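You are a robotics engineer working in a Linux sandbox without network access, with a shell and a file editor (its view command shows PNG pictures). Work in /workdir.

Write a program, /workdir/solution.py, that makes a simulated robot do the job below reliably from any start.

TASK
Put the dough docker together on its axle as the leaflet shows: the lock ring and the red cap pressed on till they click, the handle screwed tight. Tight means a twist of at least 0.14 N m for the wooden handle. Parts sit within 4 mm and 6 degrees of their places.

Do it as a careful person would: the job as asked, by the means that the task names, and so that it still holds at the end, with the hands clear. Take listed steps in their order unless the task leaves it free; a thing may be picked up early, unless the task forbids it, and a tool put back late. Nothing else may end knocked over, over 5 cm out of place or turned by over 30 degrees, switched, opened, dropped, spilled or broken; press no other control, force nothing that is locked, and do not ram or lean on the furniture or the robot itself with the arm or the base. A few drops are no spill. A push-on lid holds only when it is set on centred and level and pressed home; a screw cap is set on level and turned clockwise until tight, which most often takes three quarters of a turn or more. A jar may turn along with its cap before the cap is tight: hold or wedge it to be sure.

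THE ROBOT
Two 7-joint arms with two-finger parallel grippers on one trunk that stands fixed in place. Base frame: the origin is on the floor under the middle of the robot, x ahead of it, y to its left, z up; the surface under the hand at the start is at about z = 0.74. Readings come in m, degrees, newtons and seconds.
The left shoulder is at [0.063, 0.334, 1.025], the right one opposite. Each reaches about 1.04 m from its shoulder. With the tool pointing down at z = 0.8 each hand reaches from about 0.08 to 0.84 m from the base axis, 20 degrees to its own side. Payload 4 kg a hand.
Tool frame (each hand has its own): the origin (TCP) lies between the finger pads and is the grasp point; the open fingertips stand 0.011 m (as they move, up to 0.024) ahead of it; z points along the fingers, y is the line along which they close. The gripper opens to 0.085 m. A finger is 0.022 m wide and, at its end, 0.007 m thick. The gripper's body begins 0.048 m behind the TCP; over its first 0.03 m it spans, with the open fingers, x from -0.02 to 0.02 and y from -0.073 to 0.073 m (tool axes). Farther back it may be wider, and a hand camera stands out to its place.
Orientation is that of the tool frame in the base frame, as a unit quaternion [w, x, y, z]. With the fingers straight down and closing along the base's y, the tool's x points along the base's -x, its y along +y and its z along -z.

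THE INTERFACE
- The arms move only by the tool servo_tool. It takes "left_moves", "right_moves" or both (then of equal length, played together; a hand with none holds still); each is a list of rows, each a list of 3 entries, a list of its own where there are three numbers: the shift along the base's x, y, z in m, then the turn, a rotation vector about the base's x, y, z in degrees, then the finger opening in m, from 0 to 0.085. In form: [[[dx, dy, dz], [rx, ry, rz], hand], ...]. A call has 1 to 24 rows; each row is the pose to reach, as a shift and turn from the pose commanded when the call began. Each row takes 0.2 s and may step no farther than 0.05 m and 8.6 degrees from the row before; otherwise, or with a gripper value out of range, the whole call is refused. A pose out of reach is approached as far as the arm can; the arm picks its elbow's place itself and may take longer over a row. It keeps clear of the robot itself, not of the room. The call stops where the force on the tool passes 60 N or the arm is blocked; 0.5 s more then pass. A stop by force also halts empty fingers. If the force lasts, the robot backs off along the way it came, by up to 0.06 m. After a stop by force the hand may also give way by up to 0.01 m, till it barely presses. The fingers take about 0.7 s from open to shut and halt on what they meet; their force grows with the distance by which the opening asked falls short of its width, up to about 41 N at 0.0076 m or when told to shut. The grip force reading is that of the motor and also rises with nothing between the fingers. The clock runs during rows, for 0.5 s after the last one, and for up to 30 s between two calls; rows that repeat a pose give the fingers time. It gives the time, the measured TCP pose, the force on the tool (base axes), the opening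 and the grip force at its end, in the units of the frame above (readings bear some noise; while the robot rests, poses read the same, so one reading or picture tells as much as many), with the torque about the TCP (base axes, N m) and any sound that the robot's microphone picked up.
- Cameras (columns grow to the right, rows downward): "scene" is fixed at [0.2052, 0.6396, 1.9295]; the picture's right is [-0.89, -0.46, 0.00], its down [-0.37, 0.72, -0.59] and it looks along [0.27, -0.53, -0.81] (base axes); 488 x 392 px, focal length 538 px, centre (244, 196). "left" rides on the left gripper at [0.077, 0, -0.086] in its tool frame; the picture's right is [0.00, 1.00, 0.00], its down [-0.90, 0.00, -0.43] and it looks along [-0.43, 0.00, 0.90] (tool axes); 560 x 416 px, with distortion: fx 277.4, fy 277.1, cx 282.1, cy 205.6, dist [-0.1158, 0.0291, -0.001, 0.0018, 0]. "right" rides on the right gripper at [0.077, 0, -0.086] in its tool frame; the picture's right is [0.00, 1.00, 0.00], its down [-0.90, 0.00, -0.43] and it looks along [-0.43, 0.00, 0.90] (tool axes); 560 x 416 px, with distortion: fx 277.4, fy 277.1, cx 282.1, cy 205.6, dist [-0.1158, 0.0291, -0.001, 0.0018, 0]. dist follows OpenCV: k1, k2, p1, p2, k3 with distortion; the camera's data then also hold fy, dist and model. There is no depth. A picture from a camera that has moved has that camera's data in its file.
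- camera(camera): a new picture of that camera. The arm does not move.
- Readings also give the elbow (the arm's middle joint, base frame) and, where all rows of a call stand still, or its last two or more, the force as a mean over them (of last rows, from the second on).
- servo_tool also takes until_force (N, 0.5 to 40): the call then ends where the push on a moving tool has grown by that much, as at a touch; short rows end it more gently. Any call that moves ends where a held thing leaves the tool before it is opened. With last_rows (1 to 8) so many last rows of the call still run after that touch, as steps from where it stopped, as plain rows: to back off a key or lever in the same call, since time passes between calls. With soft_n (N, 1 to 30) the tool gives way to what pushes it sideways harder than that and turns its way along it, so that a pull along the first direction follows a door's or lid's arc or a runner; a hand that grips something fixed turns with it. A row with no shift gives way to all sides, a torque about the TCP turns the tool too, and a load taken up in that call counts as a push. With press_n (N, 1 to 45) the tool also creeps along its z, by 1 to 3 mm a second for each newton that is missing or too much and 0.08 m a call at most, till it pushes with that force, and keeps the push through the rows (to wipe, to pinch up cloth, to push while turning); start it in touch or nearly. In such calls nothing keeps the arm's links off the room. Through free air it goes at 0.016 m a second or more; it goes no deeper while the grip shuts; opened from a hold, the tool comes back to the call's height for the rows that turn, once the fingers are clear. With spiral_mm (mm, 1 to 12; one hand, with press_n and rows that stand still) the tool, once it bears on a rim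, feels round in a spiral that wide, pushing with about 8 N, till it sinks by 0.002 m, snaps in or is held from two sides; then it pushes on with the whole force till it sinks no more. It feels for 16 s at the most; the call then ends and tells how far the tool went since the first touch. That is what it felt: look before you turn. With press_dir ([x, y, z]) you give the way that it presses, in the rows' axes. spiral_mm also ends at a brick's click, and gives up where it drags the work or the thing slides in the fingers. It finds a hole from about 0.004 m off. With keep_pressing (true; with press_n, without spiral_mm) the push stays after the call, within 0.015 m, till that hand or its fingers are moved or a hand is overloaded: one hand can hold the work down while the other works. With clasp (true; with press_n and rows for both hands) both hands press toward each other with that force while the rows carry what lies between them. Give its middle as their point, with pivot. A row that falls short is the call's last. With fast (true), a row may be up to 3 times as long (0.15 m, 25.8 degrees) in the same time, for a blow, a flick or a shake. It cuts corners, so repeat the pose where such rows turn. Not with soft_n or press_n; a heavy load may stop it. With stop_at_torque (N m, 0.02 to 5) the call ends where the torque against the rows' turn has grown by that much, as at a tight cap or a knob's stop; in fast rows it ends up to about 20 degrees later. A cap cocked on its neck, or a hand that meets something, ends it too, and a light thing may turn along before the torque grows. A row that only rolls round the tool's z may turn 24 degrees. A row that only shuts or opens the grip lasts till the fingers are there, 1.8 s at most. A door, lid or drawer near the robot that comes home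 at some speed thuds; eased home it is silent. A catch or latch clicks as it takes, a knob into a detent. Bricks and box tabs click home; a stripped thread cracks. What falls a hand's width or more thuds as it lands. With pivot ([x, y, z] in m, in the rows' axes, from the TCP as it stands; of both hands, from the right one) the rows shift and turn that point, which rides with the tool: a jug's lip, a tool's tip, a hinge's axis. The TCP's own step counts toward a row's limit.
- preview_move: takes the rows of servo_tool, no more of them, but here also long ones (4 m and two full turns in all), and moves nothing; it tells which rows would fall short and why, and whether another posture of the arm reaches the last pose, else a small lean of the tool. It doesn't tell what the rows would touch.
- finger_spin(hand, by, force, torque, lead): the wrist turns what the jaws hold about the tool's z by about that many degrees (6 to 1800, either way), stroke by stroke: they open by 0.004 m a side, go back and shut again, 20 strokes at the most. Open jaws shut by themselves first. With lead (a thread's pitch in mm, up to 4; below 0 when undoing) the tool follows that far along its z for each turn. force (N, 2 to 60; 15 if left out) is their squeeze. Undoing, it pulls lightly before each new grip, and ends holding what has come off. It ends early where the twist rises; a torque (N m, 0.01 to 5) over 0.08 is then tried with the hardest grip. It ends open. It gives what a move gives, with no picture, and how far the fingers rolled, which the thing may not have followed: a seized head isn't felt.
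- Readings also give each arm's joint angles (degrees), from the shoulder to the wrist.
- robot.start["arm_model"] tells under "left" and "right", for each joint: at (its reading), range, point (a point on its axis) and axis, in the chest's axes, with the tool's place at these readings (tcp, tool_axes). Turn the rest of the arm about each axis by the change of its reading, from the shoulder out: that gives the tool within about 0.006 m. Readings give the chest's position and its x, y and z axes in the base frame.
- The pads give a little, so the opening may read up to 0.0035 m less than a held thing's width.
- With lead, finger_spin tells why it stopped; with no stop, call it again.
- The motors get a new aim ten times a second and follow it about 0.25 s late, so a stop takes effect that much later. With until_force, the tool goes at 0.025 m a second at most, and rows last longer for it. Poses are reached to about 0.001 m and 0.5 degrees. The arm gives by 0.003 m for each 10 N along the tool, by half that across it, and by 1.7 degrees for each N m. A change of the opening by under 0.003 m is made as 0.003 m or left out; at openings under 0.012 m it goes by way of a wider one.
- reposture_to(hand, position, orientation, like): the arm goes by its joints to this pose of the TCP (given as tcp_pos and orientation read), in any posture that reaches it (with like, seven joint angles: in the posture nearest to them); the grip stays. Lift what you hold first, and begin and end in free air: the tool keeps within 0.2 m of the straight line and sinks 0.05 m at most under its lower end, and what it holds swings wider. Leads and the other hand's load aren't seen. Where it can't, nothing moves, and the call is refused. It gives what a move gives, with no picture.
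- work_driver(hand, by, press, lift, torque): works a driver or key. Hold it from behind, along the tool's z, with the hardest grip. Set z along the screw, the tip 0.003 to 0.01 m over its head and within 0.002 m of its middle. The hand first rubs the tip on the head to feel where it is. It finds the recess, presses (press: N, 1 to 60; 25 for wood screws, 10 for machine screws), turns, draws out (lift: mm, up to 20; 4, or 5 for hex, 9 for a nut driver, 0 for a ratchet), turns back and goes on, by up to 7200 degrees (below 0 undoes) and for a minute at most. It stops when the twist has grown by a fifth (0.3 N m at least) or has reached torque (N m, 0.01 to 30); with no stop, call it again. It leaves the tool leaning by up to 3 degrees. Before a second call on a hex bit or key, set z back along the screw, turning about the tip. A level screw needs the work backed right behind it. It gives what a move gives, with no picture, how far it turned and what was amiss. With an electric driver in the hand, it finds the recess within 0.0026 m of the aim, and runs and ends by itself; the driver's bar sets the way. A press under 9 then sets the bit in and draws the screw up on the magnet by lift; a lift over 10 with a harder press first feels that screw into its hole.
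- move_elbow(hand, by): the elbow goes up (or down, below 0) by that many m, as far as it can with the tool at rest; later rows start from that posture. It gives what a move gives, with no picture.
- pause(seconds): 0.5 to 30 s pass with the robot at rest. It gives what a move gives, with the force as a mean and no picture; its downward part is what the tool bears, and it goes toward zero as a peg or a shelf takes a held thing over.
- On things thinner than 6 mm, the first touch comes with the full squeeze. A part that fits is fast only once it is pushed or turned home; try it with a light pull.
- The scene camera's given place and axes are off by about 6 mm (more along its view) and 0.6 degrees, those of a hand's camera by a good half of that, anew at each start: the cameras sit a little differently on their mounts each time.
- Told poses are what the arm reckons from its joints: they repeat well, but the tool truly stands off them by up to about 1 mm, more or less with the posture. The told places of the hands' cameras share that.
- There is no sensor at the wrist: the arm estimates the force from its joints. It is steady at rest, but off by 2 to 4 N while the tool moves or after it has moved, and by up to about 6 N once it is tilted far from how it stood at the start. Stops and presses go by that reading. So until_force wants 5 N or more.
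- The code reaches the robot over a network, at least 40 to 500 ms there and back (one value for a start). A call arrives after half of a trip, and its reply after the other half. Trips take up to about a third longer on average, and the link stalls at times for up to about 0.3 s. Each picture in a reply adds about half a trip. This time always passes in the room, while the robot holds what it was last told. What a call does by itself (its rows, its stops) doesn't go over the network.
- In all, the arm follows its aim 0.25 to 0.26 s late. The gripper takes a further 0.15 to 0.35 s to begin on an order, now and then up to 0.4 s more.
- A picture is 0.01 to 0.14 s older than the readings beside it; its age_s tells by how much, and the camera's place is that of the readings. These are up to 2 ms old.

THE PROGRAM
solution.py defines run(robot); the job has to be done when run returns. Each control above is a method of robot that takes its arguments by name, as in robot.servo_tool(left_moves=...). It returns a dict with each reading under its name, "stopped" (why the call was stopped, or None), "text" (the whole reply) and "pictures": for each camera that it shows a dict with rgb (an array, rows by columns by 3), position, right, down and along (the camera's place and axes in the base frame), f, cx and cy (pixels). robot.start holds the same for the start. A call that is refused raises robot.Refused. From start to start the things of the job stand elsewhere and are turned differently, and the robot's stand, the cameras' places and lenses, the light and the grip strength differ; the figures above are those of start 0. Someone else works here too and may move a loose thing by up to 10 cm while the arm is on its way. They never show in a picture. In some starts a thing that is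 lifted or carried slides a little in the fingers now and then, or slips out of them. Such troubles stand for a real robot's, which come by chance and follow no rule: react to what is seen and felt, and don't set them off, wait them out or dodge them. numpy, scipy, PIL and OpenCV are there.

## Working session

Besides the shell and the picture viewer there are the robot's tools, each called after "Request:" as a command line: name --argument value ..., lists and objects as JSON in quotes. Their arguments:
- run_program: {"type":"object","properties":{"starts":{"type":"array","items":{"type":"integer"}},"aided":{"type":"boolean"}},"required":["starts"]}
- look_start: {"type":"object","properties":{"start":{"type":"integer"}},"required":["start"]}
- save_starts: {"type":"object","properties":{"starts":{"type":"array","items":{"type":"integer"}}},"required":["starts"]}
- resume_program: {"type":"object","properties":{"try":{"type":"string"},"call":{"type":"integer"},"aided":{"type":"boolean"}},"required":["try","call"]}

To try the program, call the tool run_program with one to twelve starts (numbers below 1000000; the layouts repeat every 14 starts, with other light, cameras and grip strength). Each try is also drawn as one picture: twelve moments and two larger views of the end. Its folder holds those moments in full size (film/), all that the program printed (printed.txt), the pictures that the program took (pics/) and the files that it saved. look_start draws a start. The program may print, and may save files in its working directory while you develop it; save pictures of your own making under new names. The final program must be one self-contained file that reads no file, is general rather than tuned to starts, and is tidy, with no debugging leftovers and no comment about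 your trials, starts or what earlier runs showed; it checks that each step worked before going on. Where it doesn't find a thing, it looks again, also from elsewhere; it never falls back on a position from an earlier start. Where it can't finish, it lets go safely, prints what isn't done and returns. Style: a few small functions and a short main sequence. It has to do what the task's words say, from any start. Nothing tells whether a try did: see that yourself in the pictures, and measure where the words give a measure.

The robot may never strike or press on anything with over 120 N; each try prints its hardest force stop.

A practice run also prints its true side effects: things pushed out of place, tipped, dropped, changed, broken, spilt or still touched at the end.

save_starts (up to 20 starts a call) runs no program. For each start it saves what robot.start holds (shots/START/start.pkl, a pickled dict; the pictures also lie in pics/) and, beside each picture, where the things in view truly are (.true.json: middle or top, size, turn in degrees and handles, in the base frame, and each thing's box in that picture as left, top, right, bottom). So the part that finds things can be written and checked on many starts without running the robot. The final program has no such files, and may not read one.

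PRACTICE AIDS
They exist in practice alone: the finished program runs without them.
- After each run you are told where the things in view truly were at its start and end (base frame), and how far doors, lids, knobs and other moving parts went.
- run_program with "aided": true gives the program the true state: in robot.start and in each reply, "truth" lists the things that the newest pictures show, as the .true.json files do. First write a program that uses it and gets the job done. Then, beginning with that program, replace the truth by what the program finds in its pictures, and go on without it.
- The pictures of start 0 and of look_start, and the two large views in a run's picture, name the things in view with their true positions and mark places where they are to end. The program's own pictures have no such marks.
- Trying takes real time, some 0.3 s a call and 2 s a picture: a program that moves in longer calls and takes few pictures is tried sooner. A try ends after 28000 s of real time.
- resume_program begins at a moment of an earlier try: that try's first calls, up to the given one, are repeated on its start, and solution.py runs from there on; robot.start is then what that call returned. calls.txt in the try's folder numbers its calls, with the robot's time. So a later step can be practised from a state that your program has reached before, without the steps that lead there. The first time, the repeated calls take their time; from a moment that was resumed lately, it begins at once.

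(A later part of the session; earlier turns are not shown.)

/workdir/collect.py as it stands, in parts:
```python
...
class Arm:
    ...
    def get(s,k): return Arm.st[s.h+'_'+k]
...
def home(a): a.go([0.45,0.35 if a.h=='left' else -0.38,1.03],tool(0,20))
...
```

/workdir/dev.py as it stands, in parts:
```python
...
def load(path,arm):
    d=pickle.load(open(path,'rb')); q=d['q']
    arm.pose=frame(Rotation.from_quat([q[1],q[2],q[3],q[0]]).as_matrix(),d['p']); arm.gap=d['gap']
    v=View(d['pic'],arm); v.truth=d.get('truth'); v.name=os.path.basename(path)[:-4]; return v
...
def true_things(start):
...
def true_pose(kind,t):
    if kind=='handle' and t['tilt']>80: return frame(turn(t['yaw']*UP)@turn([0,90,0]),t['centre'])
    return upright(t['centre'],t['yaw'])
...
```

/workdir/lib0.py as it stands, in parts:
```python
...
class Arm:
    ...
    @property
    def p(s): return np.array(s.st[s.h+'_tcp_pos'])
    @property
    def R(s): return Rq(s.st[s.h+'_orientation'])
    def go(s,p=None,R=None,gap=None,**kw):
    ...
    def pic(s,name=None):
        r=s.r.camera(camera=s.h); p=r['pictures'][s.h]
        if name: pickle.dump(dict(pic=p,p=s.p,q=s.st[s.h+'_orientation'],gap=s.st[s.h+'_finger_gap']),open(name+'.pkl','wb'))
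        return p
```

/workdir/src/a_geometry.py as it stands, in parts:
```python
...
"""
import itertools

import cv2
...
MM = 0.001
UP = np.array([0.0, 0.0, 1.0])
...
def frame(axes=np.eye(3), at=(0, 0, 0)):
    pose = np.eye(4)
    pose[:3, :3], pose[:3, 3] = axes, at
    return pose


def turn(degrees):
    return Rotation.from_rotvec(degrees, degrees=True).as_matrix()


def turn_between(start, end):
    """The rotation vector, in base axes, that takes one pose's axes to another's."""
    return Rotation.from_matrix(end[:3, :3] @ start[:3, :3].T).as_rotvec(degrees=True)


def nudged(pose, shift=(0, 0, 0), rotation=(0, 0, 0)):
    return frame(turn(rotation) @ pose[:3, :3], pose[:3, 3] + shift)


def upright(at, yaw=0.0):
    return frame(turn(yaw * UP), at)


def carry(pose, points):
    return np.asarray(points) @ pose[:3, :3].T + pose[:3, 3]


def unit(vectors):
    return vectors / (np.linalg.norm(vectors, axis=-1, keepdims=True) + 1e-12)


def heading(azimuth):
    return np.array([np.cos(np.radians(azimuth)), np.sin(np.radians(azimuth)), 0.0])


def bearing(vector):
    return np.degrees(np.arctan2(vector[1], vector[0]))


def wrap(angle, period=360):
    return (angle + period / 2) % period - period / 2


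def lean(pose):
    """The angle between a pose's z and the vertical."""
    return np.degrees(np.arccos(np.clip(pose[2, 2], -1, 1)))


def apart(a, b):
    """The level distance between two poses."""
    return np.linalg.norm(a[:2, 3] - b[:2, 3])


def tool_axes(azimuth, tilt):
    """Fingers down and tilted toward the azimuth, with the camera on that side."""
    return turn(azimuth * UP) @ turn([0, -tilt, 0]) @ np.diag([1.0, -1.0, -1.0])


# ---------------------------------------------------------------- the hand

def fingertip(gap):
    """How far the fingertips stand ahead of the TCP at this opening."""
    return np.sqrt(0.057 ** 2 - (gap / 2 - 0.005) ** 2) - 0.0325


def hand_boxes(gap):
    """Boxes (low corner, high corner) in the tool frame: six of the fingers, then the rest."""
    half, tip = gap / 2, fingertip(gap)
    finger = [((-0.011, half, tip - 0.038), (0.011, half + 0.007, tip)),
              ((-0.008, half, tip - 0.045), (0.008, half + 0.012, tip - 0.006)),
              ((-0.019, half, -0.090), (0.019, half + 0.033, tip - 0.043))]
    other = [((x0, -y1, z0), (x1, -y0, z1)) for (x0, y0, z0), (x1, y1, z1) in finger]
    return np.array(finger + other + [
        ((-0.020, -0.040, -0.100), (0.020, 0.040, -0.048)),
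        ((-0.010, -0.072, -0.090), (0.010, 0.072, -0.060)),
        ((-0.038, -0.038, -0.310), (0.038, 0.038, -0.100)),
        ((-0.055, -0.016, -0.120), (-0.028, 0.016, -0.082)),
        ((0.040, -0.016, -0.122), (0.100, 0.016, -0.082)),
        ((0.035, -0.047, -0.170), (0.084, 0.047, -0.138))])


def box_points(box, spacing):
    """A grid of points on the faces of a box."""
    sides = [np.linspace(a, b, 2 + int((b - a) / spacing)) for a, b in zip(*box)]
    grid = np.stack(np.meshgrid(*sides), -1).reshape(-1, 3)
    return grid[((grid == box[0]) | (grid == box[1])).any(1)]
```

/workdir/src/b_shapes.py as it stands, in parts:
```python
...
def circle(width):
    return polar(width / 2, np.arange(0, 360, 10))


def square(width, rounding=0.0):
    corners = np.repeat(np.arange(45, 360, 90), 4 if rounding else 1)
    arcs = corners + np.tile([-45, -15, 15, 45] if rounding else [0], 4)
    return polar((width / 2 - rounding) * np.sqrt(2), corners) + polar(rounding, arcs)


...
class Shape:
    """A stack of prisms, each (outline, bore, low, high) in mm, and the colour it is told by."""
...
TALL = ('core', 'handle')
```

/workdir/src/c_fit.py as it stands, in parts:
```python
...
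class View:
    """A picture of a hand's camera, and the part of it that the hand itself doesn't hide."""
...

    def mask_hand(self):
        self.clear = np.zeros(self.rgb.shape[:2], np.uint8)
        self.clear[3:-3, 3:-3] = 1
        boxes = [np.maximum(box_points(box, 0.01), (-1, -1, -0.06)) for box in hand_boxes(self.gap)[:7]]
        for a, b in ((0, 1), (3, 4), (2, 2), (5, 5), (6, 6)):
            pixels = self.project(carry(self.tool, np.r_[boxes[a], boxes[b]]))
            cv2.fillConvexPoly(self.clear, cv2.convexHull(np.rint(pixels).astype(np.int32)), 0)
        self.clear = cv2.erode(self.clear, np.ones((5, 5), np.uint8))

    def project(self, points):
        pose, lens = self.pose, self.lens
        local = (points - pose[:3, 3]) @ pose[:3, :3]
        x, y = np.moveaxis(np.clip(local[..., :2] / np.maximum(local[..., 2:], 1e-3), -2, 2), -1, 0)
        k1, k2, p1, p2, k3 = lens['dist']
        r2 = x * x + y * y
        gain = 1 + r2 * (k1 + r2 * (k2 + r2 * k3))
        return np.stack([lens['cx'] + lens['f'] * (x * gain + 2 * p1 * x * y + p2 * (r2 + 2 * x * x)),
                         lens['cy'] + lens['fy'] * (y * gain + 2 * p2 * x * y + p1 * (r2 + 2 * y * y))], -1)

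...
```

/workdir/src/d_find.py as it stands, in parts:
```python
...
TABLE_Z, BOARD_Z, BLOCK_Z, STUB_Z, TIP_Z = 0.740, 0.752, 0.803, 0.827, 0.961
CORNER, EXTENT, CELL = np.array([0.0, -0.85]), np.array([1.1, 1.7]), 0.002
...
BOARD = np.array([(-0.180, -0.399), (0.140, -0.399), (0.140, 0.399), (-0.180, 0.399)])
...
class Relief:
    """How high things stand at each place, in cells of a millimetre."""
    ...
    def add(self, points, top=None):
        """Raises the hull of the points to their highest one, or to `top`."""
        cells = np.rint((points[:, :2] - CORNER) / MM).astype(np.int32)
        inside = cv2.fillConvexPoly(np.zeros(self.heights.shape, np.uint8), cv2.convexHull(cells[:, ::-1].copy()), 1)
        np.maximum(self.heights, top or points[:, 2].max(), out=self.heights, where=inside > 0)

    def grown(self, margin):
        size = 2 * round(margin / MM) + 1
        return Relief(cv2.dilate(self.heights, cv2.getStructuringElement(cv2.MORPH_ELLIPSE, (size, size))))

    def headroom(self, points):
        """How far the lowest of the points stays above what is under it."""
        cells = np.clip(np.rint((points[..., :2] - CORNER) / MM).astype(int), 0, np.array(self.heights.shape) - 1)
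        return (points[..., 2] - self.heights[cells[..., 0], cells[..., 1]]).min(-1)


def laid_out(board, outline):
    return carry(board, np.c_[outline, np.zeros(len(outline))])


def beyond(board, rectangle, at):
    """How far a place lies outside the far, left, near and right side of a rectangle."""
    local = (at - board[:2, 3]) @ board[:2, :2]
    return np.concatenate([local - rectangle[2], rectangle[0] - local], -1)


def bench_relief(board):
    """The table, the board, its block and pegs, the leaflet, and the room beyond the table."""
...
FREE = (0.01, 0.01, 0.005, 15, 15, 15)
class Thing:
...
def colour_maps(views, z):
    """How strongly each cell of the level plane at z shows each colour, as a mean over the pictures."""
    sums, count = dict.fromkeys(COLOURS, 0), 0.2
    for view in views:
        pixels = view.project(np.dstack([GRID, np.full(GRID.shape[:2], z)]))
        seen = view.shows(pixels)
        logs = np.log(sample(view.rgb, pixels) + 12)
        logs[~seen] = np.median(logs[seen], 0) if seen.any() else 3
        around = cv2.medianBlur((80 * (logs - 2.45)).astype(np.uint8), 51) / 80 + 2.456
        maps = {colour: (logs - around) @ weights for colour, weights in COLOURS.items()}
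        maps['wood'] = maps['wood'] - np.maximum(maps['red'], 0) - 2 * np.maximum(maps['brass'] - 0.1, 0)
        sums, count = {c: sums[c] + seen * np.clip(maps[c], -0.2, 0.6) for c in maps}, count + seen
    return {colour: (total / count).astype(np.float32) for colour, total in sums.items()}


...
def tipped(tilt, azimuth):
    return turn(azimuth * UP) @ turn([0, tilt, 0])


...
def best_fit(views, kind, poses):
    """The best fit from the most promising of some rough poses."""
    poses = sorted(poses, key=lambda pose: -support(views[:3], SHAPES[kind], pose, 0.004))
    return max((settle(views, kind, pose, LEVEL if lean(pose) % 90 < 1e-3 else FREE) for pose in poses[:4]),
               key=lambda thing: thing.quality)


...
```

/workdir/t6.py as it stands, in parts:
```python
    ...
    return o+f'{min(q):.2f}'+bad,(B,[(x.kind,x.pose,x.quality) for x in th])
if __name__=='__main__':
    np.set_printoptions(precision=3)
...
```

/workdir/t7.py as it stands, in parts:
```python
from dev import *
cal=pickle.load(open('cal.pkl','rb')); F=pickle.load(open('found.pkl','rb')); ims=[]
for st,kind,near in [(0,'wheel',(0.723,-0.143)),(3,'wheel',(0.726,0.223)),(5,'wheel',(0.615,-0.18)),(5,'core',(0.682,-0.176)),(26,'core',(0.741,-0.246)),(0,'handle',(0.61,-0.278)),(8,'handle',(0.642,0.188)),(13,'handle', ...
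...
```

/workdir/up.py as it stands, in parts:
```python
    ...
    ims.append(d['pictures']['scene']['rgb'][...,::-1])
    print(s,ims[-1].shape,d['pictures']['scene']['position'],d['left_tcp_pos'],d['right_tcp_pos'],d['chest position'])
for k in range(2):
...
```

```bash
cd /workdir && grep -h -o "the commanded p.*" -r runs/*/printed.txt | sort | uniq -c | sort -rn | head -5; grep -h -i "short" -r runs/00[23]*/printed.txt | cut -c1-400 | head -8; head -12 runs/005_start1/calls.txt | cut -c1-200; cat runs/004_start0/printed.txt | tail -5 | cut -c1-500
```

```text
      2 the commanded pose now lies on the row's line, as far along as the tool got {'stopped in row 7 (right hand)': "the force on the tool changed by as much as was asked; the commanded pose now lies on the row's line, as far along as the tool got"}
      2 the commanded pose now lies on the row's line, as far along as the tool got {'stopped in row 6 (right hand)': "the force on the tool changed by as much as was asked; the commanded pose now lies on the row's line, as far along as the tool got"}
{'stopped': None, 'text': 'left hand would fall short: row 1, 2 (row 1: joint 4 at its end (1 is at the shoulder); short by 0.027 m and 0.0 degrees; no clear posture reaches the last pose from here)', 'left hand would fall short': 'row 1, 2 (row 1: joint 4 at its end (1 is at the shoulder); short by 0.027 m and 0.0 degrees; no clear posture reaches the last pose from here)', 'truth': [{'name': 'br
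1 3.9 s servo_tool
2 6.2 s servo_tool
3 10.1 s servo_tool
4 12.4 s servo_tool
5 13.3 s servo_tool
6 15.0 s servo_tool
7 17.0 s servo_tool
8 18.3 s servo_tool
9 19.8 s servo_tool
10 21.9 s servo_tool
11 24.4 s servo_tool
12 25.7 s servo_tool
   down t 85.0 p [ 0.6517 -0.107   0.989 ] err [0. 0. 0.] rerr [0. 0. 0.] F [-0.8, 0.7, 0.8] M [0.02, 0.02, 0.05] gap 0.0194 40.3 stopped in row 6 (right hand): the force on the tool changed by as much as was asked; the commanded pose now lies on the row's line, as far along as the tool got {'stopped in row 6 (right hand)': "the force on the tool changed by as much as was asked; the commanded pose now lies on the row's line, as far along as the tool got"}
   depth [-1.  -1.7 -0.1]
over 1 -1 t 86.6 p [ 0.6534 -0.106   0.992 ] err [-0.3  0.3 -0.1] rerr [0. 0. 0.] F [0.6, 1.5, 1.3] M [-0.17, 0.17, -0.08] gap 0.0194 40.6  
   down t 88.6 p [ 0.6537 -0.107   0.9795] err [ 0.  -0.7 -0.6] rerr [0. 0. 0.] F [0.7, 0.6, 0.8] M [-0.09, 0.21, 0.16] gap 0.0194 40.8  
   depth [ 1.  -1.7 -9.6]
```

```bash
cd /workdir && python3 - <<'E'
s=open('src/a_geometry.py').read()
s=s.replace('''    return turn(azimuth * UP) @ turn([0, -tilt, 0]) @ np.diag([1.0, -1.0, -1.0])
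''','''    return turn(azimuth * UP) @ turn([0, -tilt, 0]) @ np.diag([1.0, -1.0, -1.0])


def attitude(tool):
    """The azimuth and the tilt of a tool pose."""
    azimuth = bearing(tool[:3, 1]) + 90
    return azimuth, np.degrees(np.arctan2(tool[:3, 2] @ heading(azimuth), -tool[2, 2]))


def between(start, end, step):
    """Evenly spaced poses that lead from one pose to another, each a row's step from the last."""
    shift, rotation = end[:3, 3] - start[:3, 3], turn_between(start, end)
    count = 1 + int(max(np.linalg.norm(shift) / step, np.linalg.norm(rotation) / 8))
    return [nudged(start, shift * share, rotation * share) for share in np.arange(1, count + 1) / count]
''')
s=s.replace("import itertools\n","import functools\nimport itertools\n")
s=s.replace("""        ((-0.010, -0.072, -0.090), (0.010, 0.072, -0.060)),
        ((-0.038, -0.038, -0.310), (0.038, 0.038, -0.100)),
""","""        ((-0.010, -linkage, -0.090), (0.010, linkage, -0.060)),
        ((-0.038, -0.024, -0.340), (0.038, 0.024, -0.100)),
        ((-0.024, -0.038, -0.340), (0.024, 0.038, -0.100)),
""").replace("half, tip = gap / 2, fingertip(gap)","half, tip, linkage = gap / 2, fingertip(gap), 0.063 + 0.12 * gap")
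s=s.replace('''    return grid[((grid == box[0]) | (grid == box[1])).any(1)]
''','''    return grid[((grid == box[0]) | (grid == box[1])).any(1)]


@functools.lru_cache
def hand_points(*gaps):
    """Points on the fingers at these openings, and on the rest of the hand."""
    fingers = [box_points(box, 0.006) for gap in gaps for box in hand_boxes(gap)[:6]]
    return np.vstack(fingers), np.vstack([box_points(box, 0.012) for box in hand_boxes(max(gaps))[6:]])
''')
open('src/a_geometry.py','w').write(s)
s=open('src/b_shapes.py').read()
s=s.replace("TALL = ","WIDTHS = {'collar': 0.020, 'core': 0.016, 'wheel': 0.056, 'spacer': 0.032, 'lock ring': 0.039,\n          'handle': 0.024, 'cap': 0.022}\nTALL = ")
s=s.replace("""    'tip':""","""    'post': Shape('dark', (square(16), None, -10, 0)),
    'tip':""")
open('src/b_shapes.py','w').write(s)
s=open('src/d_find.py').read()
s=s.replace("LEVEL if lean(pose) % 90 < 1e-3 else FREE","LEVEL if abs(wrap(lean(pose), 90)) < 0.1 else FREE")
s=s.replace('''    def grown(self, margin):
        size = 2 * round(margin / MM) + 1
        return Relief(cv2.dilate(self.heights, cv2.getStructuringElement(cv2.MORPH_ELLIPSE, (size, size))))
''','''    def grown(self, margin):
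        """The relief with every outline widened by the margin."""
        kernel = cv2.getStructuringElement(cv2.MORPH_ELLIPSE, (5, 5))
        return Relief(cv2.dilate(self.heights, kernel, iterations=round(margin / MM / 2)))
''')
open('src/d_find.py','w').write(s)
E
cat > src/e_arm.py <<'E'
# ---------------------------------------------------------------- the arms

WIDEST = 0.085
WRIST = 0.3095  # from the TCP back to the wrist
TOUCH = 6  # N


class Setback(Exception):
    """Something went otherwise than planned; a new look and a new try may mend it."""


class Arm:
    """One arm: its readings, the pose it was last told (aim), and its moves."""

    def __init__(self, robot, name):
        self.robot, self.name, self.side = robot, name, 1 if name == 'left' else -1
        self.shoulder = robot.start['chest position'] + np.array([0.06, 0.33 * self.side, 0])
        self.home = frame(tool_axes(20 * self.side, 20), (0.36, 0.48 * self.side, 1.08))
        self.mount_error, self.opening, self.load = np.eye(4), WIDEST, None
        self.read(robot.start)
        self.aim = self.pose

    def read(self, reply):
        w, x, y, z = reply[self.name + '_orientation']
        self.pose = frame(Rotation.from_quat([x, y, z, w]).as_matrix(), reply[self.name + '_tcp_pos'])
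        self.gap, self.reply = reply[self.name + '_finger_gap'], reply

    def rows(self, poses):
        return {self.name + '_moves': [[(pose[:3, 3] - self.aim[:3, 3]).tolist(),
                                        turn_between(self.aim, pose).tolist(), float(self.opening)] for pose in poses]}

    def follow(self, path, **options):
        """Runs along closely spaced poses; False if it stopped or fell short."""
        for first in range(0, len(path), 20):
            poses = path[first:first + 20]
            self.read(self.robot.servo_tool(**self.rows(poses), **options))
            miss = np.linalg.norm(self.pose[:3, 3] - poses[-1][:3, 3])
            if not self.reply['stopped'] and miss < 0.012 and np.linalg.norm(turn_between(self.pose, poses[-1])) < 4:
                self.aim = poses[-1]
                continue
            passed = [pose for a, b in zip([self.aim] + poses, poses) for pose in between(a, b, 0.0003)]
            self.aim = min(passed, key=self.distance_to)
            if self.distance_to(self.aim) > 0.004:
                self.aim = self.pose
            return False
        return True

    def distance_to(self, pose):
        return np.linalg.norm(self.pose[:3] - pose[:3], axis=0) @ (0.02, 0.02, 0.02, 1)

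    def move(self, goal, step=0.04, **options):
        return self.follow(between(self.aim, goal, step), **options)

    def rise(self, height, **options):
        return self.move(nudged(self.aim, height * UP), **options)

    def lower(self, depth, force=TOUCH):
        """Goes down till it touches something; False if it did."""
        return self.rise(-depth, step=0.005, until_force=force)

    def grip(self, opening):
        self.opening = float(np.clip(opening, 0, WIDEST))
        self.follow([self.aim])

    def look(self):
        return View(self.robot.camera(camera=self.name)['pictures'][self.name], self)

    def unfold(self):
        """Takes the elbow-up posture at its home, from which the whole table is in reach."""
        x, y, z, w = Rotation.from_matrix(self.home[:3, :3]).as_quat().tolist()
        self.read(self.robot.reposture_to(hand=self.name, position=self.home[:3, 3].tolist(),
                                          orientation=[w, x, y, z], like=[-25, 0, 0, 115, 0, 45, 0]))
        self.aim = self.home

    def swivel(self, tool):
        """How far a tool pose is turned from pointing away from the shoulder."""
        return wrap(attitude(tool)[0] - bearing(tool[:3, 3] - self.shoulder))

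    def reaches(self, tool):
        wrist = tool[:3, 3] - WRIST * tool[:3, 2]
        return 0.27 < np.linalg.norm(wrist - self.shoulder) < 0.728 and wrist[0] > 0.16

    def can_follow(self, poses):
        """Asks the robot itself whether its joints allow these poses, one after the other."""
        try:
            return 'would fall short' not in self.robot.preview_move(**self.rows(poses))['text']
        except self.robot.Refused:
            return False

    def swing(self, start, end):
        """Poses from one tool pose to another that turn the way the wrist can."""
        ends = [(*tool[:3, 3], bearing(tool[:3, 3] - self.shoulder) + self.swivel(tool), attitude(tool)[1])
                for tool in (start, end)]
        change = np.subtract(ends[1], ends[0])
        count = 1 + int(max(np.linalg.norm(change[:3]) / 0.04, np.abs(change[3:]).sum() / 7.5))
        return [frame(tool_axes(*at[3:]), at[:3]) for at in np.linspace(*ends, count + 1)[1:-1]] + [end]

    def climb(self, tool, height):
        """Up from a tool pose to a height: straight while in reach, then drawn in toward the shoulder."""
        poses, inward = [tool], unit((self.shoulder - tool[:3, 3]) * (1, 1, 0))
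        while poses[-1][2, 3] < height - 1e-6 and len(poses) < 40:
            higher = nudged(poses[-1], min(0.02, height - poses[-1][2, 3]) * UP)
            drawn_in = [nudged(higher, inward * by) for by in np.arange(0, 0.035, 0.003)]
            poses.append(next(filter(self.reaches, drawn_in), higher))
        return poses


E
cat > src/f_plan.py <<'E'
# ---------------------------------------------------------------- planning

# Where a part's middle may lie on the pads: along the tool's x, and behind the fingertips.
PAD_SPOTS = ((0, 0.010), (-0.002, 0.005), (0, 0.0025), (-0.007, 0.002), (-0.007, 0.001), (0.007, 0.003))
BEST_TILT = 22


class Grasp:
    def __init__(self, arm, thing, tool, width, spare):
        self.arm, self.tool, self.width, self.opening = arm, tool, width, min(width + spare, WIDEST)
        self.in_hand = np.linalg.inv(tool) @ thing.pose
        self.put_down = None

    @property
    def tilt(self):
        """The tool's tilt with which the part is upright; None where it is pinched by its ends."""
        x, y, z = self.in_hand[:3, 2]
        return np.degrees(np.arctan2(x, -z)) if abs(y) < 0.3 else None


def route(arm, start, goal, relief, opening, load=None):
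    """The lowest clear way from one tool pose to another: up, across and down."""
    hand = np.vstack([*hand_points(round(opening, 3)), np.zeros((0, 3)) if load is None else load])
    for margin in (0.018, 0.006):
        grown = relief.grown(margin)
        for height in np.arange(min(start[2, 3], goal[2, 3]), 1.25, 0.03):
            up, down = arm.climb(start, height), arm.climb(goal, height)
            across = [up[-1]] + arm.swing(up[-1], down[-1])
            slanted = [pose for leg in (up, down) for pose in leg if apart(pose, leg[0]) > 1e-6]
            checked = [pose for a, b in zip(across, across[1:]) for pose in between(a, b, 0.015)] + slanted
            if all(grown.headroom(carry(pose, hand)) > margin for pose in [up[-1]] + checked) \
                    and all(map(arm.reaches, across)):
                return up[1:] + across + down[::-1]
    return None


def pinches(thing):
    """Ways to pinch a thing: the hand's azimuth, the width, and the point between the pads."""
    kind, pose = thing.kind, thing.pose
    if abs(wrap(lean(pose), 180)) < 12:
        step = 90 if kind in TALL else 15 if kind == 'wheel' else 10
        point = pose[:3, 3] + UP * {'core': 0.030, 'handle': 0.012, 'cap': -0.002}.get(kind, 0)
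        return [(bearing(pose[:3, 0]) + turned, WIDTHS[kind], point) for turned in range(0, 360, step)]
    points = [carry(pose, along * UP) for along in ((0.012, -0.008) if kind in TALL else (0,))]
    ways = [(bearing(pose[:3, 2]) + turned, WIDTHS[kind], point) for turned in (0, 180) for point in points]
    if abs(lean(pose) - 90) < 15 and thing.shape.height < WIDEST:
        ways += [(bearing(pose[:3, 2]) + turned, thing.shape.height, pose[:3, 3]) for turned in (90, 270)]
    return ways


def grasps(arms, thing, relief):
    """The grasps of a thing that are in reach and clear of all else: the roomy and plain ones first."""
    options = []
    for (azimuth, width, point), tilt in itertools.product(pinches(thing), range(-38, 63, 5)):
        axes = tool_axes(azimuth, tilt)
        for arm, (rank, (x, depth)) in itertools.product(arms, enumerate(PAD_SPOTS)):
            tool = frame(axes, point - axes @ (x, 0, fingertip(width) - depth))
            if arm.reaches(tool) and abs(arm.swivel(tool)) < 150:
                cost = abs(arm.swivel(tool)) / 40 + abs(tilt - BEST_TILT) / 12 + 0.4 * rank \
                    + np.linalg.norm(point - arm.shoulder) / 0.2 + (width != WIDTHS[thing.kind])
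                options.append((cost, arm, tool, width))
    options.sort(key=lambda option: option[0])
    with_it = Relief(relief.heights.copy())
    with_it.add(thing.points)
    for spare, finger_margin, body_margin in ((0.016, 0.004, 0.014), (0.009, 0.002, 0.004)):
        around_fingers, around_body = relief.grown(finger_margin), with_it.grown(body_margin)
        for _, arm, tool, width in options:
            grasp = Grasp(arm, thing, tool, width, spare)
            fingers, body = hand_points(width, grasp.opening)
            if around_fingers.headroom(carry(tool, fingers)) > 0.001 and around_body.headroom(carry(tool, body)) > 0.004:
                yield grasp


def holding_upright(arm, in_hand, at, swivel):
    """The tool pose that holds a part upright at a place, turned by `swivel` from straight out."""
    tool = upright(at) @ np.linalg.inv(in_hand)
    return upright(at, bearing(at - arm.shoulder) + swivel - attitude(tool)[0]) @ np.linalg.inv(in_hand)


def fit_to_mount(grasp, thing, board):
    """Whether the part can go from this grasp straight onto the axle."""
    if grasp.tilt is None or not 11 < grasp.tilt < 38 or (thing.kind in TALL and lean(thing.pose) > 12):
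        return False
    at = np.r_[board[:2, 3], (1.04 if thing.kind == 'cap' else TIP_Z + 0.015) + thing.shape.height / 2]
    swivels = (0,) if thing.kind in ('collar', 'core', 'cap') else (-50, 50)
    return all(grasp.arm.reaches(holding_upright(grasp.arm, grasp.in_hand, at, swivel)) for swivel in swivels)


def free_places(board, relief, near):
    """Places on the board with room around them, the roomiest and nearest first."""
    places = laid_out(board, [(x, y) for x in np.arange(-0.145, 0.01, 0.025) for y in np.arange(-0.35, 0.36, 0.025)])
    room = cv2.distanceTransform((relief.heights < BOARD_Z + 0.002).astype(np.uint8), cv2.DIST_L2, 3) * MM
    room = room[tuple(np.rint((places[:, :2] - CORNER) / MM).astype(int).T)]
    from_axle = np.linalg.norm(places - board[:3, 3], axis=1)
    cost = np.linalg.norm(places - near, axis=1) - 20 * np.minimum(room, 0.065) - 10 * np.minimum(from_axle, 0.16)
    return [places[i] for i in np.argsort(cost) if room[i] > 0.04][:12:2]


def put_downs(grasp, thing, places, relief, stand_up):
    """Tool poses that set a part down at free places: upright, or else lying toward the shoulder."""
    arm, (fingers, body) = grasp.arm, hand_points(grasp.width, grasp.opening)
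    if stand_up and (grasp.tilt is None or abs(grasp.tilt) > 64):
        return
    for at in places:
        if stand_up:
            tools = [holding_upright(arm, grasp.in_hand, at, swivel) for swivel in (0, 45, -45, 90, -90, 135, -135)]
        else:
            turns = bearing(at - arm.shoulder) - bearing(thing.pose[:3, 2]) + np.array([180, 0])
            tools = [frame(turn(by * UP) @ thing.pose[:3, :3], at) @ np.linalg.inv(grasp.in_hand) for by in turns]
        for tool in tools:
            low = carry(tool @ grasp.in_hand, thing.shape.points)[:, 2].min()
            tool = nudged(tool, (BOARD_Z - low) * UP)
            lift = max(0, 0.002 - relief.headroom(carry(tool, fingers)), 0.01 - relief.headroom(carry(tool, body)))
            if lift < (1e-4 if thing.kind in TALL else 0.009) and arm.reaches(tool) and abs(arm.swivel(tool)) < 150:
                yield nudged(tool, lift * UP)


E
cat > t9.py <<'E'
from dev import *
F=pickle.load(open('found.pkl','rb'))
class R: start={'chest position':[0,0,1.025],**{h+k:v for h in('left','right') for k,v in(('_orientation',[0,0,1,0]),('_tcp_pos',[0,0,0]),('_finger_gap',0.085))}}
arms=[Arm(R,'left'),Arm(R,'right')]
def layout(st):
    T=true_things(st); ax=[t for k,t in T if k=='axle'][0]; B=upright((*ax['centre'][:2],BOARD_Z),ax['yaw']+90); th=[]
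    for k,t in T:
        if k=='axle': continue
        p=true_pose(k,t)
        if k!='handle' and t['tilt']%180:
            out=beyond(B,BOARD,p[:2,3]); p=frame(tipped(t['tilt'],bearing(B[:,0])+90*out.argmax()),t['centre'])
        th.append(Thing(k,p,1))
    return B,th
def relief_of(B,th,skip,r):
    rel=bench_relief(B); rel.add(laid_out(B,circle(0.014)),TIP_Z)
    if r: rel.add(laid_out(B,circle(0.062)),0.94); rel.add(laid_out(B,circle(0.04)),1.04)
    for t in th:
        if t is not skip: rel.add(t.points)
    return rel
def desc(g): return f'{g.arm.name[0]} sw {g.arm.swivel(g.tool):.0f} tilt {attitude(g.tool)[1]:.0f} ih {g.tilt and round(g.tilt)} w {g.width:.3f} sp {g.opening-g.width:.3f}'
if __name__=='__main__':
  for st in map(int,sys.argv[1:]):
    B,th=layout(st); t0=time.time(); print('==',st,len(th))
    for t in th:
        rel=relief_of(B,th,t,1); loc=(t.pose[:2,3]-B[:2,3])@B[:2,:2]
        g=next((g for g in grasps(arms,t,rel) if fit_to_mount(g,t,B)),None)
        if g:
            if g.opening-g.width<0.012 or lean(t.pose)>5: print('  direct',t.kind,loc.round(3),round(lean(t.pose)),desc(g))
            continue
        rel=relief_of(B,th,t,0); pl=free_places(B,rel,t.pose[:3,3]); grown=rel.grown(0.008); res=None
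        G=list(grasps(arms,t,rel))
        for up in (True,False):
            res=next(((g,p) for g in G for p in put_downs(g,t,pl,grown,up)),None)
            if res: break
        print('  RELAY' if res else '  STUCK',t.kind,loc.round(3),round(lean(t.pose)),len(G),res and (up,desc(res[0]),f'put sw {res[0].arm.swivel(res[1]):.0f}'))
    print('  time',round(time.time()-t0,1))
E
(OMP_NUM_THREADS=1 python3 t9.py 0 1 2 3 4 5 6 > o1.txt 2>&1 &  OMP_NUM_THREADS=1 python3 t9.py 7 8 9 10 11 12 13 > o2.txt 2>&1; wait); cat o1.txt o2.txt
```

```text
== 0 15
  RELAY wheel [ 0.069 -0.035] 0 38 (True, 'r sw -53 tilt 2 ih 2 w 0.056 sp 0.016', 'put sw 0')
  direct wheel [0.142 0.343] 25 l sw 4 tilt 12 ih 37 w 0.056 sp 0.016
  RELAY spacer [-0.007 -0.053] 0 6 (True, 'r sw -117 tilt -3 ih -3 w 0.032 sp 0.009', 'put sw 0')
  RELAY handle [-0.037 -0.176] 90 812 (True, 'r sw 65 tilt 27 ih -63 w 0.024 sp 0.016', 'put sw 133')
  time 9.3
== 1 15
  RELAY spacer [-0.051 -0.017] 0 31 (True, 'r sw -26 tilt 47 ih 47 w 0.032 sp 0.016', 'put sw 0')
  RELAY handle [-0.061 -0.169] 90 853 (True, 'r sw 23 tilt -28 ih 62 w 0.024 sp 0.016', 'put sw 46')
  time 8.6
== 2 15
  RELAY core [ 0.065 -0.022] 0 66 (True, 'l sw -62 tilt 47 ih 47 w 0.016 sp 0.016', 'put sw 0')
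  STUCK spacer [ 0.143 -0.247] 40 0 None
  direct spacer [0.007 0.06 ] 0 l sw -71 tilt 37 ih 37 w 0.032 sp 0.009
  direct wheel [-0.017  0.406] 22 l sw 79 tilt 12 ih 34 w 0.056 sp 0.016
  RELAY handle [ 0.012 -0.095] 90 256 (False, 'r sw 8 tilt 22 ih None w 0.077 sp 0.008', 'put sw -90')
  time 6.6
== 3 15
  direct spacer [ 0.072 -0.036] 0 r sw 63 tilt 37 ih 37 w 0.032 sp 0.009
  direct wheel [0.053 0.408] 21 l sw -96 tilt 37 ih 16 w 0.056 sp 0.016
  RELAY handle [-0.053 -0.189] 90 903 (True, 'r sw -12 tilt 27 ih -63 w 0.024 sp 0.016', 'put sw 134')
  time 5.9
== 4 15
  direct core [ 0.1  -0.01] 0 l sw -59 tilt 32 ih 32 w 0.016 sp 0.009
  direct wheel [0.11  0.403] 26 l sw 84 tilt 7 ih 33 w 0.056 sp 0.016
  direct spacer [-0.017 -0.069] 0 r sw 98 tilt 32 ih 32 w 0.032 sp 0.009
  RELAY handle [-0.054 -0.019] 90 121 (False, 'r sw -28 tilt 37 ih None w 0.077 sp 0.008', 'put sw 90')
  time 6.5
== 5 15
  direct spacer [0.093 0.018] 0 l sw -53 tilt 32 ih 32 w 0.032 sp 0.009
  RELAY handle [-0.062  0.004] 90 177 (False, 'r sw -34 tilt 32 ih None w 0.077 sp 0.008', 'put sw 90')
  time 5.9
== 6 15
  direct collar [-0.187 -0.169] 49 l sw 52 tilt 62 ih 13 w 0.020 sp 0.009
  RELAY core [0.098 0.022] 0 119 (True, 'r sw -17 tilt 12 ih 12 w 0.016 sp 0.016', 'put sw 0')
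  RELAY spacer [-0.055 -0.016] 0 91 (True, 'r sw -21 tilt 32 ih 32 w 0.032 sp 0.016', 'put sw 0')
  direct wheel [0.144 0.341] 22 l sw 3 tilt 12 ih 34 w 0.056 sp 0.016
  direct wheel [-0.048  0.411] 19 l sw 87 tilt 17 ih 36 w 0.056 sp 0.016
  RELAY handle [ 0.022 -0.067] 90 173 (False, 'r sw 55 tilt 22 ih None w 0.077 sp 0.008', 'put sw -90')
  time 7.7
== 7 15
  RELAY spacer [ 0.146 -0.292] 37 1 (False, 'r sw 2 tilt 57 ih 94 w 0.032 sp 0.009', 'put sw 0')
  RELAY handle [-0.021 -0.153] 90 415 (False, 'r sw -29 tilt 22 ih 112 w 0.024 sp 0.016', 'put sw 0')
  time 5.9
== 8 15
  direct collar [-0.188  0.033] 48 l sw -145 tilt -13 ih 35 w 0.020 sp 0.009
  direct wheel [0.025 0.411] 18 l sw 79 tilt 17 ih 35 w 0.056 sp 0.016
  direct wheel [0.149 0.308] 20 l sw -1 tilt 17 ih 37 w 0.056 sp 0.016
  RELAY wheel [0.075 0.029] 0 80 (True, 'l sw 12 tilt 7 ih 7 w 0.056 sp 0.016', 'put sw 0')
  RELAY spacer [ 0.144 -0.266] 44 6 (True, 'r sw -8 tilt 12 ih 56 w 0.032 sp 0.016', 'put sw 0')
  RELAY handle [0.006 0.153] 90 391 (False, 'l sw 5 tilt 12 ih -78 w 0.024 sp 0.016', 'put sw 0')
  time 6.5
== 9 15
  direct lock ring [0.089 0.404] 36 l sw 88 tilt 2 ih 38 w 0.039 sp 0.016
  STUCK handle [ 0.027 -0.048] 90 0 None
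  time 5.5
== 10 15
  STUCK spacer [ 0.061 -0.004] 0 0 None
  RELAY handle [-0.043 -0.113] 90 584 (True, 'l sw -51 tilt 27 ih -63 w 0.024 sp 0.009', 'put sw -88')
  time 7.6
== 11 15
  RELAY wheel [0.082 0.073] 0 104 (True, 'l sw 16 tilt 22 ih 22 w 0.056 sp 0.016', 'put sw 0')
  direct wheel [0.142 0.292] 25 l sw 11 tilt 12 ih 37 w 0.056 sp 0.016
  direct lock ring [0.104 0.402] 38 l sw -89 tilt 52 ih 14 w 0.039 sp 0.016
  STUCK handle [0.012 0.063] 90 0 None
  time 6.0
== 12 15
  RELAY spacer [0.058 0.038] 0 17 (True, 'r sw -3 tilt 2 ih 2 w 0.032 sp 0.009', 'put sw 0')
  RELAY handle [ 0.041 -0.142] 90 361 (False, 'r sw 50 tilt 22 ih 112 w 0.024 sp 0.016', 'put sw 0')
  time 6.8
== 13 15
  RELAY spacer [ 0.073 -0.004] 0 55 (True, 'r sw 3 tilt 2 ih 2 w 0.032 sp 0.016', 'put sw 0')
  direct wheel [-0.043  0.409] 20 l sw -88 tilt 37 ih 17 w 0.056 sp 0.016
  direct wheel [-0.014  0.066] 0 l sw -29 tilt 37 ih 37 w 0.056 sp 0.009
  RELAY handle [ 0.091 -0.17 ] 90 353 (True, 'r sw -22 tilt 27 ih -63 w 0.024 sp 0.016', 'put sw -88')
  time 7.3
```

```bash
cd /workdir && python3 - <<'E'
s=open('src/a_geometry.py').read()
s=s.replace("""              ((-0.019, half, -0.090), (0.019, half + 0.033, tip - 0.043))]""","""              ((-0.020, half, -0.090), (0.020, half + 0.014, tip - 0.039)),
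              ((-0.014, half, -0.090), (0.014, half + 0.032, tip - 0.045))]""")
s=s.replace("six of the fingers","eight of the fingers").replace("hand_boxes(gap)[:6]","hand_boxes(gap)[:8]").replace("hand_boxes(max(gaps))[6:]","hand_boxes(max(gaps))[8:]")
open('src/a_geometry.py','w').write(s)
s=open('src/c_fit.py').read()
a=s.index("    def mask_hand"); b=s.index("    def project")
s=s[:a]+'''    def mask_hand(self):
        self.clear = np.zeros(self.rgb.shape[:2], np.uint8)
        self.clear[3:-3, 3:-3] = 1
        for box in hand_boxes(self.gap)[:9]:
            self.hide(carry(self.tool, np.maximum(box_points(box, 0.01), (-1, -1, -0.06))))

    def hide(self, points):
        """Leaves out the part of the picture that a body with these points covers."""
        hull = cv2.convexHull(np.rint(self.project(points)).astype(np.int32))
        cv2.fillConvexPoly(self.clear, hull, 0)
        cv2.polylines(self.clear, [hull], True, 0, 4)

'''+s[b:]
open('src/c_fit.py','w').write(s)
s=open('src/f_plan.py').read()
s=s.replace("PAD_SPOTS = ((0, 0.010), (-0.002, 0.005), (0, 0.0025), (-0.007, 0.002), (-0.007, 0.001), (0.007, 0.003))","PAD_SPOTS = ((0, 0.010), (-0.002, 0.005), (0, 0.0025), (-0.007, 0.002), (-0.007, 0.001), (0.004, 0.002), (0.007, 0.003))")
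s=s.replace("((0.012, -0.008) if kind in TALL else (0,))","((0.012, -0.008, 0.024, -0.028) if kind in TALL else (0, 0.002))")
s+='''def pushes(arms, thing, board, relief):
    """Start and end of a push with shut fingers that slides a thing to where it has more room."""
    fingers, body = hand_points(0.0)
    with_it = Relief(relief.heights.copy())
    with_it.add(thing.points)
    around_start, around_fingers, around_body = with_it.grown(0.004), relief.grown(0.002), relief.grown(0.006)
    ways = [heading(bearing(board[:, 0]) + turned) for turned in range(0, 360, 15)]
    floor, options = max(thing.points[:, 2].min(), BOARD_Z if lean(thing.pose) % 180 > 12 else 0), []
    for way in ways:
        goal = thing.pose[:3, 3] + PUSH * way
        if all(relief.headroom(thing.points + share * PUSH * way) > -0.002 for share in (0.3, 0.6, 1)):
            gain = min(np.linalg.norm(goal - board[:3, 3]), 0.14) - max(beyond(board, BOARD, goal[:2]).max(), -0.05)
            options += [(abs(tilt - 30) / 300 + abs(turned) / 600 - gain, way, tool_axes(bearing(way) + turned, tilt))
                        for turned in (0, 10, -10, 20, -20, 90, -90, 180) for tilt in (15, 30, 45, 55)]
    for _, way, axes in sorted(options, key=lambda option: option[0]):
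        tips = fingers @ axes.T
        low = tips[tips[:, 2] < tips[:, 2].min() + 0.008]
        behind = (low @ way).max() - (thing.points @ way).min()
        middle = thing.pose[:3, 3] - low.mean(0)
        touch = np.r_[(middle - (middle @ way + behind) * way)[:2], floor + 0.002 - tips[:, 2].min()]
        start, end = frame(axes, touch - 0.012 * way), frame(axes, touch + PUSH * way)
        if around_start.headroom(carry(start, fingers)) > 0.001 and all(
                around_fingers.headroom(carry(tool, fingers)) > 0.001 and around_body.headroom(carry(tool, body)) > 0.005
                for tool in [start] + between(start, end, 0.01)):
            for arm in sorted(arms, key=lambda arm: np.linalg.norm(touch - arm.shoulder)):
                if arm.reaches(start) and arm.reaches(end) and abs(arm.swivel(start)) < 150:
                    yield arm, start, end


'''
s=s.replace("BEST_TILT = 22\n","BEST_TILT = 22\nPUSH = 0.05\n")
open('src/f_plan.py','w').write(s)
s=open('t9.py').read()
s=s.replace("    print('  time'","""        if not res or len(G)<20:
            P=list(pushes(arms,t,B,rel)); print('     pushes',len(P),[(a.name[0],round(bearing(e[:3,3]-s[:3,3])),np.round(attitude(s))) for a,s,e in P[:3]])
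    print('  time'""")
open('t9.py','w').write(s)
E
(OMP_NUM_THREADS=1 python3 t9.py 0 2 7 8 > o1.txt 2>&1 &  OMP_NUM_THREADS=1 python3 t9.py 9 10 11 12 > o2.txt 2>&1; wait); cat o1.txt o2.txt | grep -v direct
```

```text
== 0 15
  RELAY wheel [ 0.069 -0.035] 0 53 (True, 'r sw -53 tilt 2 ih 2 w 0.056 sp 0.016', 'put sw 0')
  RELAY spacer [-0.007 -0.053] 0 7 (True, 'r sw -117 tilt -3 ih -3 w 0.032 sp 0.009', 'put sw 0')
     pushes 0 []
  RELAY handle [-0.037 -0.176] 90 1643 (True, 'r sw 65 tilt 27 ih -63 w 0.024 sp 0.016', 'put sw 133')
  time 10.3
== 2 15
  RELAY core [ 0.065 -0.022] 0 79 (True, 'l sw -62 tilt 47 ih 47 w 0.016 sp 0.016', 'put sw 0')
  RELAY spacer [ 0.143 -0.247] 40 2 (False, 'r sw -9 tilt 57 ih 97 w 0.032 sp 0.009', 'put sw 0')
     pushes 57 [('r', -26, array([-26.,  45.])), ('l', -26, array([-26.,  45.])), ('r', -11, array([-11.,  45.]))]
  RELAY handle [ 0.012 -0.095] 90 388 (False, 'r sw 8 tilt 22 ih None w 0.077 sp 0.008', 'put sw -90')
  time 6.9
== 7 15
  RELAY spacer [ 0.146 -0.292] 37 9 (True, 'r sw 2 tilt 12 ih 49 w 0.032 sp 0.016', 'put sw 0')
     pushes 74 [('r', 60, array([60., 45.])), ('r', 75, array([65., 45.])), ('r', 45, array([45., 15.]))]
  RELAY handle [-0.021 -0.153] 90 1099 (False, 'r sw -31 tilt 22 ih 112 w 0.024 sp 0.016', 'put sw 0')
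  time 6.4
== 8 15
  RELAY wheel [0.075 0.029] 0 105 (True, 'l sw 12 tilt 7 ih 7 w 0.056 sp 0.016', 'put sw 0')
  RELAY spacer [ 0.144 -0.266] 44 50 (True, 'r sw -8 tilt 17 ih 61 w 0.032 sp 0.016', 'put sw 0')
  RELAY handle [0.006 0.153] 90 681 (False, 'l sw 5 tilt 22 ih -68 w 0.024 sp 0.016', 'put sw 0')
  time 7.4
== 9 15
  RELAY handle [ 0.027 -0.048] 90 12 (False, 'r sw -26 tilt 2 ih -88 w 0.024 sp 0.016', 'put sw 0')
     pushes 0 []
  time 5.8
== 10 15
  STUCK spacer [ 0.061 -0.004] 0 0 None
     pushes 0 []
  RELAY handle [-0.043 -0.113] 90 1369 (True, 'l sw -52 tilt 27 ih -63 w 0.024 sp 0.009', 'put sw -88')
  time 8.7
== 11 15
  RELAY wheel [0.082 0.073] 0 124 (True, 'l sw 16 tilt 22 ih 22 w 0.056 sp 0.016', 'put sw 0')
  RELAY handle [0.012 0.063] 90 55 (True, 'l sw 28 tilt 27 ih -63 w 0.024 sp 0.009', 'put sw -88')
  time 6.6
== 12 15
  RELAY spacer [0.058 0.038] 0 26 (True, 'r sw -33 tilt 2 ih 2 w 0.032 sp 0.016', 'put sw 0')
  RELAY handle [ 0.041 -0.142] 90 679 (False, 'r sw 52 tilt 22 ih 112 w 0.024 sp 0.016', 'put sw 0')
  time 7.7
```

```bash
cd /workdir && python3 - <<'E'
s=open('src/a_geometry.py').read()
a=s.index("def tool_axes"); b=s.index("def between")
s=s[:a]+'''def tool_axes(azimuth, tilt, roll=0.0):
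    """Fingers down and tilted toward the azimuth, with the camera on that side."""
    return Rotation.from_euler('ZYX', (azimuth, -tilt, roll + 180), degrees=True).as_matrix()


def attitude(tool):
    """The azimuth, tilt and roll of a tool pose."""
    azimuth, pitch, roll = Rotation.from_matrix(tool[:3, :3]).as_euler('ZYX', degrees=True)
    return azimuth, -pitch, wrap(roll - 180)


'''+s[b:]
open('src/a_geometry.py','w').write(s)
s=open('src/e_arm.py').read()
s=s.replace("self.swivel(tool), attitude(tool)[1])","self.swivel(tool), *attitude(tool)[1:])")
open('src/e_arm.py','w').write(s)
s=open('src/f_plan.py').read()
s=s.replace("(-0.007, 0.001), (0.004, 0.002), (0.007, 0.003))","(-0.007, 0.001), (-0.009, 0.001),\n             (0.004, 0.002), (0.007, 0.003))")
s=s.replace("""            options += [(abs(tilt - 30) / 300 + abs(turned) / 600 - gain, way, tool_axes(bearing(way) + turned, tilt))
                        for turned in (0, 10, -10, 20, -20, 90, -90, 180) for tilt in (15, 30, 45, 55)]
""","""            for turned, tilt, spin in itertools.product((0, 15, -15, 90, -90, 180), (15, 30, 42), (0, 90, -90)):
                axes = tool_axes(bearing(way) + turned, tilt) @ turn(spin * UP)
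                options.append(((abs(tilt - 30) + abs(turned) + abs(spin) / 4) / 600 - gain, way, axes))
""")
open('src/f_plan.py','w').write(s)
E
(OMP_NUM_THREADS=1 python3 t9.py 0 2 7 > o1.txt 2>&1 &  OMP_NUM_THREADS=1 python3 t9.py 9 10 6 > o2.txt 2>&1; wait); cat o1.txt o2.txt
```

```text
== 0 15
  RELAY wheel [ 0.069 -0.035] 0 69 (True, 'r sw -53 tilt 2 ih 2 w 0.056 sp 0.016', 'put sw 0')
  direct wheel [0.142 0.343] 25 l sw 4 tilt 12 ih 37 w 0.056 sp 0.016
  RELAY spacer [-0.007 -0.053] 0 16 (True, 'r sw -106 tilt -8 ih -8 w 0.032 sp 0.016', 'put sw 0')
     pushes 0 []
  RELAY handle [-0.037 -0.176] 90 1930 (True, 'r sw 65 tilt 27 ih -63 w 0.024 sp 0.016', 'put sw 133')
  time 18.0
== 2 15
  RELAY core [ 0.065 -0.022] 0 91 (True, 'l sw -62 tilt 47 ih 47 w 0.016 sp 0.016', 'put sw 0')
  RELAY spacer [ 0.143 -0.247] 40 4 (False, 'r sw -9 tilt 57 ih 97 w 0.032 sp 0.009', 'put sw 0')
     pushes 71 [('r', -26, array([-116.,    0.,   30.])), ('r', -26, array([ 64.,  -0., -30.])), ('r', -11, array([-101.,   -0.,   30.]))]
  direct spacer [0.007 0.06 ] 0 l sw -71 tilt 37 ih 37 w 0.032 sp 0.009
  direct wheel [-0.017  0.406] 22 l sw 79 tilt 12 ih 34 w 0.056 sp 0.016
  RELAY handle [ 0.012 -0.095] 90 465 (False, 'r sw 8 tilt 22 ih None w 0.077 sp 0.008', 'put sw -90')
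  time 13.6
== 7 15
  RELAY spacer [ 0.146 -0.292] 37 18 (True, 'r sw 2 tilt 12 ih 49 w 0.032 sp 0.016', 'put sw 0')
     pushes 102 [('r', 60, array([60., 42.,  0.])), ('r', 45, array([45., 42.,  0.])), ('r', 75, array([60., 42.,  0.]))]
  RELAY handle [-0.021 -0.153] 90 1329 (False, 'r sw -31 tilt 22 ih 112 w 0.024 sp 0.016', 'put sw 0')
  time 13.7
== 9 15
  direct lock ring [0.089 0.404] 36 l sw 88 tilt -3 ih 33 w 0.039 sp 0.016
  RELAY handle [ 0.027 -0.048] 90 15 (False, 'r sw -26 tilt 2 ih -88 w 0.024 sp 0.016', 'put sw 0')
     pushes 0 []
  time 11.8
== 10 15
  STUCK spacer [ 0.061 -0.004] 0 0 None
     pushes 1 [('l', -87, array([-12.,  -0., -30.]))]
  RELAY handle [-0.043 -0.113] 90 1597 (True, 'l sw -52 tilt 27 ih -63 w 0.024 sp 0.009', 'put sw -88')
  time 16.0
== 6 15
  direct collar [-0.187 -0.169] 49 l sw -128 tilt -13 ih 36 w 0.020 sp 0.016
  RELAY core [0.098 0.022] 0 161 (True, 'r sw -17 tilt 12 ih 12 w 0.016 sp 0.016', 'put sw 0')
  RELAY spacer [-0.055 -0.016] 0 178 (True, 'r sw -21 tilt 32 ih 32 w 0.032 sp 0.016', 'put sw 0')
  direct wheel [0.144 0.341] 22 l sw 3 tilt 12 ih 34 w 0.056 sp 0.016
  direct wheel [-0.048  0.411] 19 l sw 87 tilt 17 ih 36 w 0.056 sp 0.016
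  RELAY handle [ 0.022 -0.067] 90 280 (False, 'r sw 55 tilt 22 ih None w 0.077 sp 0.008', 'put sw -90')
  time 15.9
```

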